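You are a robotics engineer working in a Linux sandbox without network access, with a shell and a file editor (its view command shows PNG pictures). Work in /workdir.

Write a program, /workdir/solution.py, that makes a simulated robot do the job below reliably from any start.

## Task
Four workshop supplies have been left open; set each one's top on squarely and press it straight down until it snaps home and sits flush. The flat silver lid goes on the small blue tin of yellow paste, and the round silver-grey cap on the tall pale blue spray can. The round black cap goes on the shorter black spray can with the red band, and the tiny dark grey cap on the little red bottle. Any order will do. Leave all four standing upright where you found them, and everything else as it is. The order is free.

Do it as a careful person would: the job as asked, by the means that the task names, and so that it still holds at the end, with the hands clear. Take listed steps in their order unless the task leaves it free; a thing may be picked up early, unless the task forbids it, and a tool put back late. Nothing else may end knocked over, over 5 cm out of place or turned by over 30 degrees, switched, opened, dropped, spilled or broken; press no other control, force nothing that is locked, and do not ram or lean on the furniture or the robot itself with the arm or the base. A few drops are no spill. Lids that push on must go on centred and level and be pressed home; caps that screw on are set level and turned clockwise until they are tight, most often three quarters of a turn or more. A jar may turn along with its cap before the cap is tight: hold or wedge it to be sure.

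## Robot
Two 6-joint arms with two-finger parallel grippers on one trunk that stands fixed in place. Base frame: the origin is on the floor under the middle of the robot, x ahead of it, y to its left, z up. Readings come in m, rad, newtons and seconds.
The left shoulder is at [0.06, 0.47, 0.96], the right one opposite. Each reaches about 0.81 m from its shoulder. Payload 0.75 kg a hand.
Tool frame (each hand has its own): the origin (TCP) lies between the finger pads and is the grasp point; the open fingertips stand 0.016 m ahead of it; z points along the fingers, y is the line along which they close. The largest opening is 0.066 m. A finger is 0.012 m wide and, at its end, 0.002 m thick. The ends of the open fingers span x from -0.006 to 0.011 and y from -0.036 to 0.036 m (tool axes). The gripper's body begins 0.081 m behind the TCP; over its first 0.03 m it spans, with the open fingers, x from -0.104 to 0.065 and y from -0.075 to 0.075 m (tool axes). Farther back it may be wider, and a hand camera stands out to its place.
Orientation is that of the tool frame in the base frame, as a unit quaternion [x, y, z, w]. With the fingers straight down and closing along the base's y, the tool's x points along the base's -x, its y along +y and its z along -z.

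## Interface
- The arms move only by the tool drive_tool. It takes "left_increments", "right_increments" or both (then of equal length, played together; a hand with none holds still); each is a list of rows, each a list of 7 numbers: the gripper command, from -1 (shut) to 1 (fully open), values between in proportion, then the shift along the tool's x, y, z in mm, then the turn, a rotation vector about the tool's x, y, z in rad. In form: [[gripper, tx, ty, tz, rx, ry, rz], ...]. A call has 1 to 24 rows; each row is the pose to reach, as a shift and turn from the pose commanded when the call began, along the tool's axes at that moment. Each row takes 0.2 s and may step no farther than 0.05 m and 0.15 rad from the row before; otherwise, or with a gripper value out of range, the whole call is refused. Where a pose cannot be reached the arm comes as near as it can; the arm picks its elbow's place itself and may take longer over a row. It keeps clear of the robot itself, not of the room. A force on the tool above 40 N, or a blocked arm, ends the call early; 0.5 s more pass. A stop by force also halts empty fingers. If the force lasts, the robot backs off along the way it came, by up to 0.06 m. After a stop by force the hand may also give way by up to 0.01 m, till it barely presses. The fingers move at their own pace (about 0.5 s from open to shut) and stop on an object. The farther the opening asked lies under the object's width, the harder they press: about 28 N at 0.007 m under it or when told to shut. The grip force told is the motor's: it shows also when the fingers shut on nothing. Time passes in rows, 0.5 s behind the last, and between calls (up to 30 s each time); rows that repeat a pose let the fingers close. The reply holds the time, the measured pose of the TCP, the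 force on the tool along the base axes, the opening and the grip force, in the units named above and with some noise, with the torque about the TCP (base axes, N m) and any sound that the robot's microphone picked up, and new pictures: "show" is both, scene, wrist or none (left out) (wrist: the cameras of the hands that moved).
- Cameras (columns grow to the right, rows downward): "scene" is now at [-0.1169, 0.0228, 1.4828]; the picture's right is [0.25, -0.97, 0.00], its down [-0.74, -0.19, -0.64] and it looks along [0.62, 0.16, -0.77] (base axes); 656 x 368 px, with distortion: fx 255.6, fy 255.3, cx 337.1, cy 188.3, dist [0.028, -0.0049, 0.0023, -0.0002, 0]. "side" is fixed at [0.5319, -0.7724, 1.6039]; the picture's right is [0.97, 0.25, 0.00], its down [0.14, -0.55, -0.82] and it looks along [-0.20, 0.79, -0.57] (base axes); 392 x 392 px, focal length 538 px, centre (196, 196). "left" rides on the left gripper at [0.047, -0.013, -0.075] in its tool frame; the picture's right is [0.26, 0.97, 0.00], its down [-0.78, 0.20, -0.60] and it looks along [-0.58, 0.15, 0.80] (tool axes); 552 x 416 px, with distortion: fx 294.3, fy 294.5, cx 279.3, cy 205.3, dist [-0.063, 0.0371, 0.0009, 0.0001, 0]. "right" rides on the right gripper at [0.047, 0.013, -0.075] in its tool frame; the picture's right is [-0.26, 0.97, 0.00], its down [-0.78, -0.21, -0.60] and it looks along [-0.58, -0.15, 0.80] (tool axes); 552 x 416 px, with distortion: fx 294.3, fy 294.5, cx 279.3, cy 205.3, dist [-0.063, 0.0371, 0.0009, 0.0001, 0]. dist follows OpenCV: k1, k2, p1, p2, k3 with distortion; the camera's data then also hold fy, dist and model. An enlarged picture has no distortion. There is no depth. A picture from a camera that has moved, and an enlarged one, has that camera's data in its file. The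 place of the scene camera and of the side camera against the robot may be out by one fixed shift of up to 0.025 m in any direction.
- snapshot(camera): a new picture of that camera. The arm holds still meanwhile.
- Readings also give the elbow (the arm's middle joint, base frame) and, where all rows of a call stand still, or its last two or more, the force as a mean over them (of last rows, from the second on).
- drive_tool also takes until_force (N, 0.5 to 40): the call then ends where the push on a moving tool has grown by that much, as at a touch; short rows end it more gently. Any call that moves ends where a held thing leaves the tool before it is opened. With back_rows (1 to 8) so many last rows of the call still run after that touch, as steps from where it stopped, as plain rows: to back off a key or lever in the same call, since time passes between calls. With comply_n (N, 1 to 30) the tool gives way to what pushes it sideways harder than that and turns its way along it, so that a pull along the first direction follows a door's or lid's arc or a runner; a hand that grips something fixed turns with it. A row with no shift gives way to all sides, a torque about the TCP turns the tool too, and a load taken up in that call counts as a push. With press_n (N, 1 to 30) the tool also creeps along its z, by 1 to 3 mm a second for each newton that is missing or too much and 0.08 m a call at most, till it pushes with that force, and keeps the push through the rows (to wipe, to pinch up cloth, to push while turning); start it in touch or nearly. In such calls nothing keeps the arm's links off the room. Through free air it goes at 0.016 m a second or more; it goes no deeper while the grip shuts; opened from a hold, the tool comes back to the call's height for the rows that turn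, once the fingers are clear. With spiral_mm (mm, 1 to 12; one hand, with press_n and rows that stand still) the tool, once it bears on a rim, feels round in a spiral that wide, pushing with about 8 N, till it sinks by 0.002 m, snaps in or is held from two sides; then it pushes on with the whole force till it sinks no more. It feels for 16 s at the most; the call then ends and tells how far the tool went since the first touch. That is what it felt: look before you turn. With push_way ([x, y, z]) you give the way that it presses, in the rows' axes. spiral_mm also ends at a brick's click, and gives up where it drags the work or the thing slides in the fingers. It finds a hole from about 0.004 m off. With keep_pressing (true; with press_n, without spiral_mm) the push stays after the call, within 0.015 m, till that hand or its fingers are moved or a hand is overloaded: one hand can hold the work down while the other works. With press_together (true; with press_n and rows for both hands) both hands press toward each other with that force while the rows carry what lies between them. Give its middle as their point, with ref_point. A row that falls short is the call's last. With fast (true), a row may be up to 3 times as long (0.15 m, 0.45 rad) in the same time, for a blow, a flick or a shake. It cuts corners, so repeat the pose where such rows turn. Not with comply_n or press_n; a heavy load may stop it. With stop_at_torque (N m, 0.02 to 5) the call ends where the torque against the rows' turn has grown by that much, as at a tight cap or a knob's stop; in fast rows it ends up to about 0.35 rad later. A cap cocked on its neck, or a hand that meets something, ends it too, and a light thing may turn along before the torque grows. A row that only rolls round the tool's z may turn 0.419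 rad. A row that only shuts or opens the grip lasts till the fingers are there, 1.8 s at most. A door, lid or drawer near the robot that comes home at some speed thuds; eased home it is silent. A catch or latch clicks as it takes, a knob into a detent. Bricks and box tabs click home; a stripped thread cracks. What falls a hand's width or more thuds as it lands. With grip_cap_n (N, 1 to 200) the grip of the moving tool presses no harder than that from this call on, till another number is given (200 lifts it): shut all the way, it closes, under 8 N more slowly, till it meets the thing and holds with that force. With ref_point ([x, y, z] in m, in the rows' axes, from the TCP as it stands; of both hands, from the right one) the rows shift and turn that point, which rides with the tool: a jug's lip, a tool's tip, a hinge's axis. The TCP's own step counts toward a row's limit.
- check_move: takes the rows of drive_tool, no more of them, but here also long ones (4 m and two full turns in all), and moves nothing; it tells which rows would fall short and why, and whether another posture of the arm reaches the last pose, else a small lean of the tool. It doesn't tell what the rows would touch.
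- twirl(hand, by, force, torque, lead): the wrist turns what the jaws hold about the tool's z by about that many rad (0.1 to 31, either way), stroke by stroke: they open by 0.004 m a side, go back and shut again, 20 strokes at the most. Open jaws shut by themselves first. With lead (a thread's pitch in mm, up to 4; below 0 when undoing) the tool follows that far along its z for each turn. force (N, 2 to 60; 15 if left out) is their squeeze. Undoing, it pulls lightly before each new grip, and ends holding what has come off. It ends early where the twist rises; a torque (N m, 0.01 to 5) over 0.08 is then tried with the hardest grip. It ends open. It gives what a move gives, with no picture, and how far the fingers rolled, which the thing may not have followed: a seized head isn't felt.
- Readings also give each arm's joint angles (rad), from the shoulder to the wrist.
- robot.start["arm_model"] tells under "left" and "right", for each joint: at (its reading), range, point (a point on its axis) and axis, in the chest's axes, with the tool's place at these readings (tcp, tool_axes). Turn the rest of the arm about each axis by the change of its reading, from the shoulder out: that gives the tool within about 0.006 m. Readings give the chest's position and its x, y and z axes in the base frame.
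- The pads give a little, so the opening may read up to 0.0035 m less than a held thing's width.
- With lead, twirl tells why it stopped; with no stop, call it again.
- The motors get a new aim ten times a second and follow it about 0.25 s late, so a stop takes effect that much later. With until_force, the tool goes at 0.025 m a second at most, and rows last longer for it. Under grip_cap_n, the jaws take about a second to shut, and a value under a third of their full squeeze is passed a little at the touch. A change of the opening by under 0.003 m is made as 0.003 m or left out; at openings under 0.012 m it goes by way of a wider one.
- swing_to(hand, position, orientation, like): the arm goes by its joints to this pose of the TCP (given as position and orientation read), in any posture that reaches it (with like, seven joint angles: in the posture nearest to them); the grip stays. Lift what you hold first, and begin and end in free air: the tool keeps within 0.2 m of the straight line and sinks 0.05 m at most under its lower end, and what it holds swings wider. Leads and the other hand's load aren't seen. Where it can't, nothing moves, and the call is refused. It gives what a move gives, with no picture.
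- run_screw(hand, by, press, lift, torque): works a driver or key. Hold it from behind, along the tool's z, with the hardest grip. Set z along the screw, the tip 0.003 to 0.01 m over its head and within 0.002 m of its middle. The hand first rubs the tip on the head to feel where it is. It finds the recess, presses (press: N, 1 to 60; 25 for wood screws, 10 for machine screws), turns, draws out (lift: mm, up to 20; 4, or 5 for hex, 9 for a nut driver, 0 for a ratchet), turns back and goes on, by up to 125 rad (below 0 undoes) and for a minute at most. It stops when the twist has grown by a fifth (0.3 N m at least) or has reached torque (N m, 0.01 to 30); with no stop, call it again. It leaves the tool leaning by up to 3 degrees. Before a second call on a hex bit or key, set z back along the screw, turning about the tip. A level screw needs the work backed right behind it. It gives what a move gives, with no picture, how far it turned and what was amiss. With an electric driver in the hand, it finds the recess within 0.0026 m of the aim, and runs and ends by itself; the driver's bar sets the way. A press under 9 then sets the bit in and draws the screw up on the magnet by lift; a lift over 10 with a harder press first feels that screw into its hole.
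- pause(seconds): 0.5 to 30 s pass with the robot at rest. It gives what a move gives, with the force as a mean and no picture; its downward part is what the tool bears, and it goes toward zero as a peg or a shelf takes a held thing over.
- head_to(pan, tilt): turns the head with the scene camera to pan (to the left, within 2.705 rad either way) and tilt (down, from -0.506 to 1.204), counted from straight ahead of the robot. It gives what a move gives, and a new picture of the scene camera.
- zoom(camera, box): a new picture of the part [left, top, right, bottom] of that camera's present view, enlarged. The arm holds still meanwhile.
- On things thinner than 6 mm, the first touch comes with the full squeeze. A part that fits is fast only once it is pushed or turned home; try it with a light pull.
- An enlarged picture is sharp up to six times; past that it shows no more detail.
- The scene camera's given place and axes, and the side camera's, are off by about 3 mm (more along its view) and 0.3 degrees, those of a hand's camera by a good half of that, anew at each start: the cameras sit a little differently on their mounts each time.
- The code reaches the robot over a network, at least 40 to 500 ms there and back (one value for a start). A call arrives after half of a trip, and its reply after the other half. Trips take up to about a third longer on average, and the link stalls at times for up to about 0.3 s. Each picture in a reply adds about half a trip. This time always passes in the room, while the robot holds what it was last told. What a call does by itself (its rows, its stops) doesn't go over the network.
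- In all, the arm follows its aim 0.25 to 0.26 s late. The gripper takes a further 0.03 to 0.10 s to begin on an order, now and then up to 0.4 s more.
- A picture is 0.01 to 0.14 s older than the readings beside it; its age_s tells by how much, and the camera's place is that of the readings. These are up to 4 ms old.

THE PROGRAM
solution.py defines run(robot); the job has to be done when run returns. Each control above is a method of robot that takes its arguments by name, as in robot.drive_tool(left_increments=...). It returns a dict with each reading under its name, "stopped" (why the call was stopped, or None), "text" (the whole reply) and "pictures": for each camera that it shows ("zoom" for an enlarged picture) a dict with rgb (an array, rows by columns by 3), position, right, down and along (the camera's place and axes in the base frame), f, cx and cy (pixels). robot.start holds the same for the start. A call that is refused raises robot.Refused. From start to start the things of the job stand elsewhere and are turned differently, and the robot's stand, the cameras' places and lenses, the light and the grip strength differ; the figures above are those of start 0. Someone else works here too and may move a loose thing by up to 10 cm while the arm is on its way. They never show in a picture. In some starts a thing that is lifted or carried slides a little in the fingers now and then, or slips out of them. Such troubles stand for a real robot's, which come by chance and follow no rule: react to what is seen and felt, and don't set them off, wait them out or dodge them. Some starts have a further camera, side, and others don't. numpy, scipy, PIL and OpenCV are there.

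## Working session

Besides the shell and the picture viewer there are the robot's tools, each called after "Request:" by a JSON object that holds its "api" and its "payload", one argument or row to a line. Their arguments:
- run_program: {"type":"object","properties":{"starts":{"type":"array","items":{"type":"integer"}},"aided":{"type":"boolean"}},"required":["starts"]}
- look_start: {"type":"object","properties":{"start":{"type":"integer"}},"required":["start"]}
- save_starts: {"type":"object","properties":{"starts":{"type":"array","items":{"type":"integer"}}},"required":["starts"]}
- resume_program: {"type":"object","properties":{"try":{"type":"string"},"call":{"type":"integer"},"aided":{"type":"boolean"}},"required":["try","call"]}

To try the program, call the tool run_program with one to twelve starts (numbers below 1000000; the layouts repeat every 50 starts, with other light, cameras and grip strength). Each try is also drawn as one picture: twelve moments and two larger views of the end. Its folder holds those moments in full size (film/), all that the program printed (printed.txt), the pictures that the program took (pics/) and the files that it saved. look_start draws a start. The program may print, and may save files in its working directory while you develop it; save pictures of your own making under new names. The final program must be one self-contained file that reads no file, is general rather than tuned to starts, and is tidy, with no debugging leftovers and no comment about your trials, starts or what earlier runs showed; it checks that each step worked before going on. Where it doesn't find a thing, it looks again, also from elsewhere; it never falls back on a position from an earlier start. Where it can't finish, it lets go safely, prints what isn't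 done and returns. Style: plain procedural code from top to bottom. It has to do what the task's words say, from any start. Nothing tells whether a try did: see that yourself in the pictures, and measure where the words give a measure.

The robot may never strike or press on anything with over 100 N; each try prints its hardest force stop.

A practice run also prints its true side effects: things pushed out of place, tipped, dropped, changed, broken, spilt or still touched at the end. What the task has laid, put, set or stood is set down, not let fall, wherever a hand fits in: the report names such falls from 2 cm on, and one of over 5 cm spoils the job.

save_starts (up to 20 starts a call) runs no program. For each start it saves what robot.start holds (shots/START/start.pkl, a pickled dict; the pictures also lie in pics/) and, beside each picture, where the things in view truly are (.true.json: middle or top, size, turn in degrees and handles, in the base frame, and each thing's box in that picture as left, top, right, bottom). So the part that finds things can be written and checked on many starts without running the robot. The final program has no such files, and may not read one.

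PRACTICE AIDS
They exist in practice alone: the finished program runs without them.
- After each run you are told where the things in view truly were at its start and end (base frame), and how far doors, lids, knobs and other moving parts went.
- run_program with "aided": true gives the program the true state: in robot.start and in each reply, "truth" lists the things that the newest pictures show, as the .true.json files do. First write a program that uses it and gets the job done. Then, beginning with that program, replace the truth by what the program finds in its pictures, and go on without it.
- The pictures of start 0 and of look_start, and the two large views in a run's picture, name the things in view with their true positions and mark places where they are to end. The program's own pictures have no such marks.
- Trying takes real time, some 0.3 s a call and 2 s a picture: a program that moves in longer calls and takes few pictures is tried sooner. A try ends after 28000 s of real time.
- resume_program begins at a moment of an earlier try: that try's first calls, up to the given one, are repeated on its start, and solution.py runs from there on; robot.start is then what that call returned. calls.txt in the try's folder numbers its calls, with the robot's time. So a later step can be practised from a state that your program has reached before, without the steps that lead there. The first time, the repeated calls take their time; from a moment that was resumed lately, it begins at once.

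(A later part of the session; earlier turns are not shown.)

Request:
{"api": "run_program", "payload": {
  "starts": [164,175,168,178,163,170,174,157,159,172,155,167],
  "aided": true
}}

```text
start 164: the program ran to its end; ended at 625 s after 462 calls; force stops 0; side effects: none; picture: runs/030_start164/film.png
truly, at the start (base frame, m): flux tin middle [0.633, -0.246, 0.908], turned -1.0 degrees; zinc spray can middle [0.587, -0.057, 0.988], turned 102.0 degrees; glue activator can middle [0.65, 0.162, 0.972], turned -158.0 degrees; threadlock bottle middle [0.466, 0.357, 0.925], turned -71.0 degrees; threadlock cap middle [0.45, 0.209, 0.907], turned -90.0 degrees; glue activator can cap middle [0.45, 0.099, 0.919], turned -90.0 degrees; zinc spray can cap middle [0.45, -0.021, 0.919], turned -90.0 degrees; glue activator can button middle [0.65, 0.162, 1.053], slid to -0.0 (shut 0.0, open 0.003); zinc spray can button middle [0.587, -0.057, 1.086], slid to -0.0 (shut 0.0, open 0.003); flux tin lid middle [0.45, -0.141, 0.902], turned -90.0 degrees
truly, at the end (base frame, m): flux tin middle [0.633, -0.246, 0.908], turned 0.0 degrees; zinc spray can middle [0.587, -0.057, 0.988], turned 102.0 degrees; glue activator can middle [0.651, 0.162, 0.972], turned -158.0 degrees; threadlock bottle middle [0.466, 0.357, 0.925], turned -71.0 degrees; threadlock cap middle [0.466, 0.357, 0.947], turned -65.0 degrees
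truly, parts that move: glue activator can button slides from 0 (shut) to 3 (open) mm: -0 at the start, -0 to -0 on the way, -0 at the end; zinc spray can button slides from 0 (shut) to 3 (open) mm: -0 at the start, -0 to -0 on the way, -0 at the end; desk fan vanes turns from 0 (shut) to 180 (open) degrees: 0 at the start, 0 to 0 on the way, 0 at the end; desk fan speed dial turns from 0 (shut) to 120 (open) degrees: 0 at the start, 0 to 0 on the way, 0 at the end; kitchen scale tare button slides from 0 (shut) to 2 (open) mm: -0 at the start, -0 to -0 on the way, -0 at the end; top side bench drawer slides from 0 (shut) to 420 (open) mm: -0 at the start, -0 to -0 on the way, -0 at the end; middle side bench drawer slides from 0 (shut) to 420 (open) mm: 0 at the start, 0 to 0 on the way, 0 at the end; spray bottle trigger turns from 0 (shut) to 20 (open) degrees: -0 at the start, -0 to -0 on the way, -0 at the end
The lid is fast on the tin.
The tiny cap is fast on the bottle.
The black cap is fast on the black can.
The silver cap is fast on the blue can.

start 175: the program ran to its end; ended at 688 s after 430 calls; force stops 0; side effects: none; picture: runs/030_start175/film.png
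truly, at the start (base frame, m): flux tin middle [0.555, -0.167, 0.908], turned 1.0 degrees; zinc spray can middle [0.65, 0.067, 0.988], turned -30.0 degrees; glue activator can middle [0.61, 0.223, 0.972], turned 85.0 degrees; threadlock bottle middle [0.543, 0.404, 0.925], turned 54.0 degrees; threadlock cap middle [0.45, 0.243, 0.907], turned -90.0 degrees; glue activator can cap middle [0.45, 0.133, 0.919], turned -90.0 degrees; glue activator can button middle [0.61, 0.223, 1.053], slid to -0.0 (shut 0.0, open 0.003); zinc spray can cap middle [0.45, 0.013, 0.919], turned -90.0 degrees; zinc spray can button middle [0.65, 0.067, 1.086], slid to -0.0 (shut 0.0, open 0.003)
truly, at the end (base frame, m): flux tin middle [0.556, -0.168, 0.908], turned 1.0 degrees; zinc spray can middle [0.652, 0.067, 0.988], turned -30.0 degrees; glue activator can middle [0.609, 0.223, 0.972], turned 85.0 degrees; threadlock bottle middle [0.544, 0.403, 0.925], turned 54.0 degrees; threadlock cap middle [0.544, 0.403, 0.947], turned -60.0 degrees; glue activator can cap middle [0.609, 0.223, 1.058], turned -161.0 degrees; glue activator can button middle [0.609, 0.223, 1.053], slid to -0.0 (shut 0.0, open 0.003)
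truly, parts that move: glue activator can button slides from 0 (shut) to 3 (open) mm: -0 at the start, -0 to -0 on the way, -0 at the end; zinc spray can button slides from 0 (shut) to 3 (open) mm: -0 at the start, -0 to -0 on the way, -0 at the end; desk fan vanes turns from 0 (shut) to 180 (open) degrees: 0 at the start, 0 to 0 on the way, 0 at the end; desk fan speed dial turns from 0 (shut) to 120 (open) degrees: 0 at the start, 0 to 0 on the way, 0 at the end; kitchen scale tare button slides from 0 (shut) to 2 (open) mm: -0 at the start, -0 to -0 on the way, -0 at the end; top side bench drawer slides from 0 (shut) to 420 (open) mm: -0 at the start, -0 to -0 on the way, -0 at the end; middle side bench drawer slides from 0 (shut) to 420 (open) mm: 0 at the start, 0 to 0 on the way, 0 at the end; spray bottle trigger turns from 0 (shut) to 20 (open) degrees: -0 at the start, -0 to -0 on the way, -0 at the end
The lid is fast on the tin.
The tiny cap is fast on the bottle.
The black cap is fast on the black can.
The silver cap is fast on the blue can.

start 168: the program ran to its end; ended at 682 s after 438 calls; force stops 0; side effects: none; picture: runs/030_start168/film.png
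truly, at the start (base frame, m): flux tin middle [0.526, -0.094, 0.908], turned 177.0 degrees; zinc spray can middle [0.576, 0.024, 0.988], turned 17.0 degrees; glue activator can middle [0.593, 0.17, 0.972], turned 64.0 degrees; threadlock bottle middle [0.627, 0.23, 0.925], turned -72.0 degrees; glue activator can cap middle [0.45, 0.199, 0.919], turned -90.0 degrees; threadlock cap middle [0.45, 0.309, 0.907], turned -90.0 degrees; zinc spray can cap middle [0.45, 0.079, 0.919], turned -90.0 degrees; glue activator can button middle [0.593, 0.17, 1.053], slid to -0.0 (shut 0.0, open 0.003); zinc spray can button middle [0.576, 0.024, 1.086], slid to -0.0 (shut 0.0, open 0.003); flux tin lid middle [0.45, -0.041, 0.902], turned -90.0 degrees
truly, at the end (base frame, m): flux tin middle [0.526, -0.094, 0.908], turned 178.0 degrees; zinc spray can middle [0.577, 0.024, 0.988], turned 17.0 degrees; glue activator can middle [0.593, 0.17, 0.972], turned 63.0 degrees; threadlock bottle middle [0.627, 0.229, 0.925], turned -74.0 degrees
truly, parts that move: glue activator can button slides from 0 (shut) to 3 (open) mm: -0 at the start, -0 to -0 on the way, -0 at the end; zinc spray can button slides from 0 (shut) to 3 (open) mm: -0 at the start, -0 to -0 on the way, -0 at the end; desk fan vanes turns from 0 (shut) to 180 (open) degrees: 0 at the start, 0 to 0 on the way, 0 at the end; desk fan speed dial turns from 0 (shut) to 120 (open) degrees: 0 at the start, 0 to 0 on the way, 0 at the end; kitchen scale tare button slides from 0 (shut) to 2 (open) mm: -0 at the start, -0 to -0 on the way, -0 at the end; top side bench drawer slides from 0 (shut) to 420 (open) mm: -0 at the start, -0 to -0 on the way, -0 at the end; middle side bench drawer slides from 0 (shut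) to 420 (open) mm: 0 at the start, 0 to 0 on the way, 0 at the end; spray bottle trigger turns from 0 (shut) to 20 (open) degrees: -0 at the start, -0 to -0 on the way, -0 at the end
The lid is fast on the tin.
The tiny cap is fast on the bottle.
The black cap is fast on the black can.
The silver cap is fast on the blue can.

start 178: the program ran to its end; ended at 535 s after 405 calls; force stops 0; side effects: none; picture: runs/030_start178/film.png
truly, at the start (base frame, m): flux tin middle [0.513, -0.26, 0.908], turned 132.0 degrees; zinc spray can middle [0.668, -0.167, 0.988], turned -30.0 degrees; glue activator can middle [0.526, 0.095, 0.972], turned -167.0 degrees; threadlock bottle middle [0.446, 0.093, 0.925], turned 173.0 degrees; zinc spray can cap middle [0.45, -0.101, 0.919], turned -90.0 degrees; glue activator can cap middle [0.45, 0.019, 0.919], turned -90.0 degrees; flux tin lid middle [0.45, -0.221, 0.902], turned -90.0 degrees; glue activator can button middle [0.526, 0.095, 1.053], slid to -0.0 (shut 0.0, open 0.003); threadlock cap middle [0.45, 0.129, 0.907], turned -90.0 degrees; zinc spray can button middle [0.668, -0.167, 1.086], slid to -0.0 (shut 0.0, open 0.003)
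truly, at the end (base frame, m): flux tin middle [0.514, -0.26, 0.908], turned 133.0 degrees; zinc spray can middle [0.669, -0.167, 0.988], turned -30.0 degrees; glue activator can middle [0.526, 0.095, 0.972], turned -167.0 degrees; threadlock bottle middle [0.446, 0.093, 0.925], turned 173.0 degrees; flux tin lid middle [0.514, -0.26, 0.92], turned -49.0 degrees
truly, parts that move: glue activator can button slides from 0 (shut) to 3 (open) mm: -0 at the start, -0 to -0 on the way, -0 at the end; zinc spray can button slides from 0 (shut) to 3 (open) mm: -0 at the start, -0 to -0 on the way, -0 at the end; desk fan vanes turns from 0 (shut) to 180 (open) degrees: 0 at the start, 0 to 0 on the way, 0 at the end; kitchen scale tare button slides from 0 (shut) to 2 (open) mm: -0 at the start, -0 to -0 on the way, -0 at the end; top side bench drawer slides from 0 (shut) to 420 (open) mm: -0 at the start, -0 to -0 on the way, -0 at the end; middle side bench drawer slides from 0 (shut) to 420 (open) mm: 0 at the start, 0 to 0 on the way, 0 at the end; desk fan speed dial turns from 0 (shut) to 120 (open) degrees: 0 at the start, 0 to 0 on the way, 0 at the end
The lid is fast on the tin.
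The tiny cap is fast on the bottle.
The black cap is fast on the black can.
The silver cap is fast on the blue can.

start 163: the program ran to its end; ended at 693 s after 406 calls; force stops 0; side effects: none; picture: runs/030_start163/film.png
truly, at the start (base frame, m): flux tin middle [0.447, -0.274, 0.908], turned 82.0 degrees; zinc spray can middle [0.56, -0.014, 0.988], turned -84.0 degrees; glue activator can middle [0.607, 0.143, 0.972], turned -143.0 degrees; threadlock bottle middle [0.538, 0.25, 0.925], turned 34.0 degrees; zinc spray can button middle [0.56, -0.014, 1.086], slid to -0.0 (shut 0.0, open 0.003); zinc spray can cap middle [0.45, -0.037, 0.919], turned -90.0 degrees; glue activator can cap middle [0.45, 0.083, 0.919], turned -90.0 degrees; flux tin lid middle [0.45, -0.157, 0.902], turned -90.0 degrees; threadlock cap middle [0.45, 0.193, 0.907], turned -90.0 degrees; glue activator can button middle [0.607, 0.143, 1.053], slid to -0.0 (shut 0.0, open 0.003)
truly, at the end (base frame, m): flux tin middle [0.448, -0.275, 0.908], turned 82.0 degrees; zinc spray can middle [0.56, -0.013, 0.988], turned -84.0 degrees; glue activator can middle [0.609, 0.143, 0.972], turned -143.0 degrees; threadlock bottle middle [0.538, 0.25, 0.925], turned 35.0 degrees; flux tin lid middle [0.448, -0.275, 0.92], turned -98.0 degrees; threadlock cap middle [0.538, 0.25, 0.947], turned -76.0 degrees
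truly, parts that move: zinc spray can button slides from 0 (shut) to 3 (open) mm: -0 at the start, -0 to -0 on the way, -0 at the end; glue activator can button slides from 0 (shut) to 3 (open) mm: -0 at the start, -0 to -0 on the way, -0 at the end; desk fan vanes turns from 0 (shut) to 180 (open) degrees: 0 at the start, 0 to 0 on the way, 0 at the end; kitchen scale tare button slides from 0 (shut) to 2 (open) mm: -0 at the start, -0 to -0 on the way, -0 at the end; top side bench drawer slides from 0 (shut) to 420 (open) mm: -0 at the start, -0 to -0 on the way, -0 at the end; middle side bench drawer slides from 0 (shut) to 420 (open) mm: 0 at the start, 0 to 0 on the way, 0 at the end; desk fan speed dial turns from 0 (shut) to 120 (open) degrees: 0 at the start, 0 to 0 on the way, 0 at the end; spray bottle trigger turns from 0 (shut) to 20 (open) degrees: -0 at the start, -0 to -0 on the way, -0 at the end
The lid is fast on the tin.
The tiny cap is fast on the bottle.
The black cap is fast on the black can.
The silver cap is fast on the blue can.

start 170: the program ran to its end; ended at 644 s after 442 calls; force stops 0; side effects: none; picture: runs/030_start170/film.png
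truly, at the start (base frame, m): flux tin middle [0.694, -0.187, 0.908], turned -121.0 degrees; zinc spray can middle [0.623, -0.016, 0.988], turned -136.0 degrees; glue activator can middle [0.664, 0.155, 0.972], turned 84.0 degrees; threadlock bottle middle [0.474, 0.306, 0.925], turned 175.0 degrees; glue activator can cap middle [0.5, 0.129, 0.919], turned -90.0 degrees; threadlock cap middle [0.5, 0.239, 0.907], turned -90.0 degrees; zinc spray can cap middle [0.5, 0.009, 0.919], turned -90.0 degrees; glue activator can button middle [0.664, 0.155, 1.053], slid to -0.0 (shut 0.0, open 0.003); zinc spray can button middle [0.623, -0.016, 1.086], slid to -0.0 (shut 0.0, open 0.003)
truly, at the end (base frame, m): flux tin middle [0.694, -0.187, 0.908], turned -122.0 degrees; zinc spray can middle [0.623, -0.016, 0.988], turned -136.0 degrees; glue activator can middle [0.665, 0.155, 0.972], turned 85.0 degrees; threadlock bottle middle [0.474, 0.305, 0.925], turned 175.0 degrees; threadlock cap middle [0.474, 0.305, 0.947], turned -79.0 degrees
truly, parts that move: glue activator can button slides from 0 (shut) to 3 (open) mm: -0 at the start, -0 to -0 on the way, -0 at the end; zinc spray can button slides from 0 (shut) to 3 (open) mm: -0 at the start, -0 to -0 on the way, -0 at the end; kitchen scale tare button slides from 0 (shut) to 2 (open) mm: -0 at the start, -0 to -0 on the way, -0 at the end; top side bench drawer slides from 0 (shut) to 420 (open) mm: 0 at the start, 0 to 0 on the way, 0 at the end; middle side bench drawer slides from 0 (shut) to 420 (open) mm: 0 at the start, 0 to 0 on the way, 0 at the end
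The lid is fast on the tin.
The tiny cap is fast on the bottle.
The black cap is fast on the black can.
The silver cap is fast on the blue can.

start 174: the program ran to its end; ended at 613 s after 442 calls; force stops 0; side effects: none; picture: runs/030_start174/film.png
truly, at the start (base frame, m): flux tin middle [0.511, -0.221, 0.908], turned 15.0 degrees; zinc spray can middle [0.607, -0.004, 0.988], turned -88.0 degrees; glue activator can middle [0.587, 0.088, 0.972], turned -14.0 degrees; threadlock bottle middle [0.71, 0.318, 0.925], turned -68.0 degrees; glue activator can button middle [0.587, 0.088, 1.053], slid to -0.0 (shut 0.0, open 0.003); glue activator can cap middle [0.509, 0.13, 0.919], turned -90.0 degrees; zinc spray can cap middle [0.509, 0.01, 0.919], turned -90.0 degrees; zinc spray can button middle [0.607, -0.004, 1.086], slid to -0.0 (shut 0.0, open 0.003); threadlock cap middle [0.509, 0.24, 0.907], turned -90.0 degrees; flux tin lid middle [0.509, -0.11, 0.902], turned -90.0 degrees
truly, at the end (base frame, m): flux tin middle [0.511, -0.221, 0.908], turned 15.0 degrees; zinc spray can middle [0.608, -0.004, 0.988], turned -88.0 degrees; glue activator can middle [0.587, 0.088, 0.972], turned -14.0 degrees; threadlock bottle middle [0.71, 0.318, 0.925], turned -69.0 degrees
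truly, parts that move: glue activator can button slides from 0 (shut) to 3 (open) mm: -0 at the start, -0 to -0 on the way, -0 at the end; zinc spray can button slides from 0 (shut) to 3 (open) mm: -0 at the start, -0 to -0 on the way, -0 at the end; kitchen scale tare button slides from 0 (shut) to 2 (open) mm: -0 at the start, -0 to -0 on the way, -0 at the end; top side bench drawer slides from 0 (shut) to 420 (open) mm: -0 at the start, -0 to -0 on the way, -0 at the end; middle side bench drawer slides from 0 (shut) to 420 (open) mm: 0 at the start, 0 to 0 on the way, 0 at the end; desk fan speed dial turns from 0 (shut) to 120 (open) degrees: 0 at the start, 0 to 0 on the way, 0 at the end; spray bottle trigger turns from 0 (shut) to 20 (open) degrees: -0 at the start, -0 to -0 on the way, -0 at the end
Trouble: the right arm was stopped: stopped in row 4 (right hand): the held thing left the tool; the commanded pose is now the measured one
Trouble: the right arm was stopped: stopped in row 11 (right hand): the held thing left the tool; the commanded pose is now the measured one
The lid is NOT fast on the tin.
The tiny cap is fast on the bottle.
The black cap is fast on the black can.
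The silver cap is fast on the blue can.

start 157: the program ran to its end; ended at 601 s after 465 calls; force stops 0; side effects: none; picture: runs/030_start157/film.png
truly, at the start (base frame, m): flux tin middle [0.559, -0.26, 0.908], turned 114.0 degrees; zinc spray can middle [0.596, -0.165, 0.988], turned -70.0 degrees; glue activator can middle [0.634, -0.063, 0.972], turned 68.0 degrees; threadlock bottle middle [0.517, 0.027, 0.925], turned 159.0 degrees; zinc spray can cap middle [0.45, -0.147, 0.919], turned -90.0 degrees; zinc spray can button middle [0.596, -0.165, 1.086], slid to -0.0 (shut 0.0, open 0.003); flux tin lid middle [0.45, -0.267, 0.902], turned -90.0 degrees; glue activator can cap middle [0.45, -0.027, 0.919], turned -90.0 degrees; glue activator can button middle [0.634, -0.063, 1.053], slid to -0.0 (shut 0.0, open 0.003); threadlock cap middle [0.45, 0.083, 0.907], turned -90.0 degrees
truly, at the end (base frame, m): flux tin middle [0.558, -0.259, 0.908], turned 112.0 degrees; zinc spray can middle [0.596, -0.165, 0.988], turned -69.0 degrees; glue activator can middle [0.634, -0.063, 0.972], turned 68.0 degrees; threadlock bottle middle [0.518, 0.027, 0.925], turned 159.0 degrees; flux tin lid middle [0.558, -0.259, 0.92], turned -66.0 degrees
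truly, parts that move: zinc spray can button slides from 0 (shut) to 3 (open) mm: -0 at the start, -0 to -0 on the way, -0 at the end; glue activator can button slides from 0 (shut) to 3 (open) mm: -0 at the start, -0 to -0 on the way, -0 at the end; desk fan vanes turns from 0 (shut) to 180 (open) degrees: 0 at the start, 0 to 0 on the way, 0 at the end; desk fan speed dial turns from 0 (shut) to 120 (open) degrees: 0 at the start, 0 to 0 on the way, 0 at the end; kitchen scale tare button slides from 0 (shut) to 2 (open) mm: -0 at the start, -0 to -0 on the way, -0 at the end; top side bench drawer slides from 0 (shut) to 420 (open) mm: -0 at the start, -0 to -0 on the way, -0 at the end; middle side bench drawer slides from 0 (shut) to 420 (open) mm: 0 at the start, 0 to 0 on the way, 0 at the end
The lid is fast on the tin.
The tiny cap is fast on the bottle.
The black cap is fast on the black can.
The silver cap is fast on the blue can.

start 159: the program ran to its end; ended at 600 s after 411 calls; force stops 1, the hardest at 40 N; side effects: none; picture: runs/030_start159/film.png
truly, at the start (base frame, m): flux tin middle [0.578, -0.098, 0.908], turned 58.0 degrees; zinc spray can middle [0.508, -0.218, 0.988], turned -132.0 degrees; glue activator can middle [0.478, 0.059, 0.972], turned -5.0 degrees; threadlock bottle middle [0.436, 0.134, 0.925], turned -66.0 degrees; zinc spray can button middle [0.508, -0.218, 1.086], slid to -0.0 (shut 0.0, open 0.003); zinc spray can cap middle [0.4, -0.071, 0.919], turned -90.0 degrees; glue activator can button middle [0.478, 0.059, 1.053], slid to -0.0 (shut 0.0, open 0.003); flux tin lid middle [0.4, -0.191, 0.902], turned -90.0 degrees; glue activator can cap middle [0.4, 0.049, 0.919], turned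 -90.0 degrees; threadlock cap middle [0.4, 0.159, 0.907], turned -90.0 degrees; guide rail middle [0.63, 0.5, 0.907], turned -90.0 degrees
truly, at the end (base frame, m): flux tin middle [0.579, -0.098, 0.908], turned 58.0 degrees; zinc spray can middle [0.508, -0.218, 0.988], turned -132.0 degrees; glue activator can middle [0.478, 0.059, 0.972], turned -5.0 degrees; threadlock bottle middle [0.436, 0.134, 0.925], turned -66.0 degrees; zinc spray can cap middle [0.508, -0.218, 1.091], turned -111.0 degrees; zinc spray can button middle [0.508, -0.218, 1.086], slid to -0.0 (shut 0.0, open 0.003); threadlock cap middle [0.436, 0.134, 0.947], turned -87.0 degrees
truly, parts that move: zinc spray can button slides from 0 (shut) to 3 (open) mm: -0 at the start, -0 to -0 on the way, -0 at the end; glue activator can button slides from 0 (shut) to 3 (open) mm: -0 at the start, -0 to -0 on the way, -0 at the end; desk fan vanes turns from 0 (shut) to 180 (open) degrees: 0 at the start, 0 to 0 on the way, 0 at the end; desk fan speed dial turns from 0 (shut) to 120 (open) degrees: 0 at the start, 0 to 0 on the way, 0 at the end; kitchen scale tare button slides from 0 (shut) to 2 (open) mm: -0 at the start, -0 to -0 on the way, -0 at the end; top side bench drawer slides from 0 (shut) to 420 (open) mm: -0 at the start, -0 to -0 on the way, -0 at the end; middle side bench drawer slides from 0 (shut) to 420 (open) mm: 0 at the start, 0 to 0 on the way, 0 at the end
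Trouble: the right arm was stopped: stopped in row 3 (right hand): the force on the tool passed its limit at 40 N (the readings are from after the stop); the commanded pose is now the measured one
The lid is fast on the tin.
The tiny cap is fast on the bottle.
The black cap is fast on the black can.
The silver cap is fast on the blue can.

start 172: the program ran to its end; ended at 682 s after 442 calls; force stops 0; side effects: none; picture: runs/030_start172/film.png
truly, at the start (base frame, m): flux tin middle [0.593, -0.211, 0.908], turned -72.0 degrees; zinc spray can middle [0.605, -0.029, 0.988], turned -174.0 degrees; glue activator can middle [0.576, 0.134, 0.972], turned 46.0 degrees; threadlock bottle middle [0.498, 0.346, 0.925], turned -173.0 degrees; glue activator can button middle [0.576, 0.134, 1.053], slid to -0.0 (shut 0.0, open 0.003); glue activator can cap middle [0.45, 0.096, 0.919], turned -90.0 degrees; threadlock cap middle [0.45, 0.206, 0.907], turned -90.0 degrees; zinc spray can cap middle [0.45, -0.024, 0.919], turned -90.0 degrees; zinc spray can button middle [0.605, -0.029, 1.086], slid to -0.0 (shut 0.0, open 0.003); flux tin lid middle [0.45, -0.144, 0.902], turned -90.0 degrees
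truly, at the end (base frame, m): flux tin middle [0.594, -0.211, 0.908], turned -71.0 degrees; zinc spray can middle [0.606, -0.028, 0.988], turned -174.0 degrees; glue activator can middle [0.572, 0.128, 0.972], turned 45.0 degrees; threadlock bottle middle [0.498, 0.346, 0.925], turned -173.0 degrees; threadlock cap middle [0.498, 0.346, 0.947], turned -71.0 degrees
truly, parts that move: glue activator can button slides from 0 (shut) to 3 (open) mm: -0 at the start, -0 to -0 on the way, -0 at the end; zinc spray can button slides from 0 (shut) to 3 (open) mm: -0 at the start, -0 to -0 on the way, -0 at the end; desk fan vanes turns from 0 (shut) to 180 (open) degrees: 0 at the start, 0 to 0 on the way, 0 at the end; desk fan speed dial turns from 0 (shut) to 120 (open) degrees: 0 at the start, 0 to 0 on the way, 0 at the end; kitchen scale tare button slides from 0 (shut) to 2 (open) mm: -0 at the start, -0 to -0 on the way, -0 at the end; top side bench drawer slides from 0 (shut) to 420 (open) mm: -0 at the start, -0 to -0 on the way, -0 at the end; middle side bench drawer slides from 0 (shut) to 420 (open) mm: 0 at the start, 0 to 0 on the way, 0 at the end; spray bottle trigger turns from 0 (shut) to 20 (open) degrees: -0 at the start, -0 to -0 on the way, -0 at the end
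The lid is fast on the tin.
The tiny cap is fast on the bottle.
The black cap is fast on the black can.
The silver cap is fast on the blue can.

start 155: the program ran to its end; ended at 680 s after 510 calls; force stops 0; side effects: none; picture: runs/030_start155/film.png
truly, at the start (base frame, m): flux tin middle [0.481, -0.118, 0.908], turned -48.0 degrees; zinc spray can middle [0.468, -0.015, 0.988], turned -107.0 degrees; glue activator can middle [0.511, 0.131, 0.972], turned 31.0 degrees; threadlock bottle middle [0.5, 0.294, 0.925], turned -15.0 degrees; glue activator can cap middle [0.4, 0.235, 0.919], turned -90.0 degrees; glue activator can button middle [0.511, 0.131, 1.053], slid to -0.0 (shut 0.0, open 0.003); threadlock cap middle [0.4, 0.345, 0.907], turned -90.0 degrees; zinc spray can cap middle [0.4, 0.115, 0.919], turned -90.0 degrees; zinc spray can button middle [0.468, -0.015, 1.086], slid to -0.0 (shut 0.0, open 0.003); flux tin lid middle [0.4, -0.005, 0.902], turned -90.0 degrees; aluminium block middle [0.66, -0.39, 0.915], turned -90.0 degrees
truly, at the end (base frame, m): flux tin middle [0.482, -0.118, 0.908], turned -48.0 degrees; zinc spray can middle [0.468, -0.015, 0.988], turned -107.0 degrees; glue activator can middle [0.511, 0.131, 0.972], turned 31.0 degrees; threadlock bottle middle [0.501, 0.292, 0.925], turned -15.0 degrees; threadlock cap middle [0.501, 0.292, 0.947], turned 62.0 degrees; glue activator can cap middle [0.511, 0.131, 1.058], turned 157.0 degrees; glue activator can button middle [0.511, 0.131, 1.053], slid to -0.0 (shut 0.0, open 0.003)
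truly, parts that move: glue activator can button slides from 0 (shut) to 3 (open) mm: -0 at the start, -0 to -0 on the way, -0 at the end; zinc spray can button slides from 0 (shut) to 3 (open) mm: -0 at the start, -0 to -0 on the way, -0 at the end; desk fan vanes turns from 0 (shut) to 180 (open) degrees: 0 at the start, 0 to 0 on the way, 0 at the end; desk fan speed dial turns from 0 (shut) to 120 (open) degrees: 0 at the start, 0 to 0 on the way, 0 at the end; kitchen scale tare button slides from 0 (shut) to 2 (open) mm: -0 at the start, -0 to -0 on the way, -0 at the end; top side bench drawer slides from 0 (shut) to 420 (open) mm: -0 at the start, -0 to -0 on the way, -0 at the end; middle side bench drawer slides from 0 (shut) to 420 (open) mm: 0 at the start, 0 to 0 on the way, 0 at the end
The lid is fast on the tin.
The tiny cap is fast on the bottle.
The black cap is fast on the black can.
The silver cap is fast on the blue can.

start 167: the program ran to its end; ended at 611 s after 420 calls; force stops 0; side effects: none; picture: runs/030_start167/film.png
truly, at the start (base frame, m): flux tin middle [0.641, -0.258, 0.908], turned 86.0 degrees; zinc spray can middle [0.579, -0.002, 0.988], turned 81.0 degrees; glue activator can middle [0.578, 0.105, 0.972], turned -7.0 degrees; threadlock bottle middle [0.579, 0.244, 0.925], turned -133.0 degrees; glue activator can cap middle [0.465, 0.08, 0.919], turned -90.0 degrees; glue activator can button middle [0.578, 0.105, 1.053], slid to -0.0 (shut 0.0, open 0.003); zinc spray can button middle [0.579, -0.002, 1.086], slid to -0.0 (shut 0.0, open 0.003); threadlock cap middle [0.465, 0.19, 0.907], turned -90.0 degrees; zinc spray can cap middle [0.465, -0.04, 0.919], turned -90.0 degrees; aluminium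 block middle [0.66, -0.44, 0.915], turned -90.0 degrees; flux tin lid middle [0.465, -0.16, 0.902], turned -90.0 degrees
truly, at the end (base frame, m): flux tin middle [0.641, -0.259, 0.908], turned 86.0 degrees; zinc spray can middle [0.579, -0.002, 0.988], turned 81.0 degrees; glue activator can middle [0.578, 0.104, 0.972], turned -7.0 degrees; threadlock bottle middle [0.58, 0.244, 0.925], turned -133.0 degrees
truly, parts that move: glue activator can button slides from 0 (shut) to 3 (open) mm: -0 at the start, -0 to -0 on the way, -0 at the end; zinc spray can button slides from 0 (shut) to 3 (open) mm: -0 at the start, -0 to -0 on the way, -0 at the end; desk fan vanes turns from 0 (shut) to 180 (open) degrees: 0 at the start, 0 to 0 on the way, 0 at the end; desk fan speed dial turns from 0 (shut) to 120 (open) degrees: 0 at the start, 0 to 0 on the way, 0 at the end; kitchen scale tare button slides from 0 (shut) to 2 (open) mm: -0 at the start, -0 to -0 on the way, -0 at the end; top side bench drawer slides from 0 (shut) to 420 (open) mm: -0 at the start, -0 to -0 on the way, -0 at the end; middle side bench drawer slides from 0 (shut) to 420 (open) mm: 0 at the start, 0 to 0 on the way, 0 at the end; spray bottle trigger turns from 0 (shut) to 20 (open) degrees: -0 at the start, -0 to -0 on the way, -0 at the end
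The lid is fast on the tin.
The tiny cap is fast on the bottle.
The black cap is fast on the black can.
The silver cap is fast on the blue can.
```

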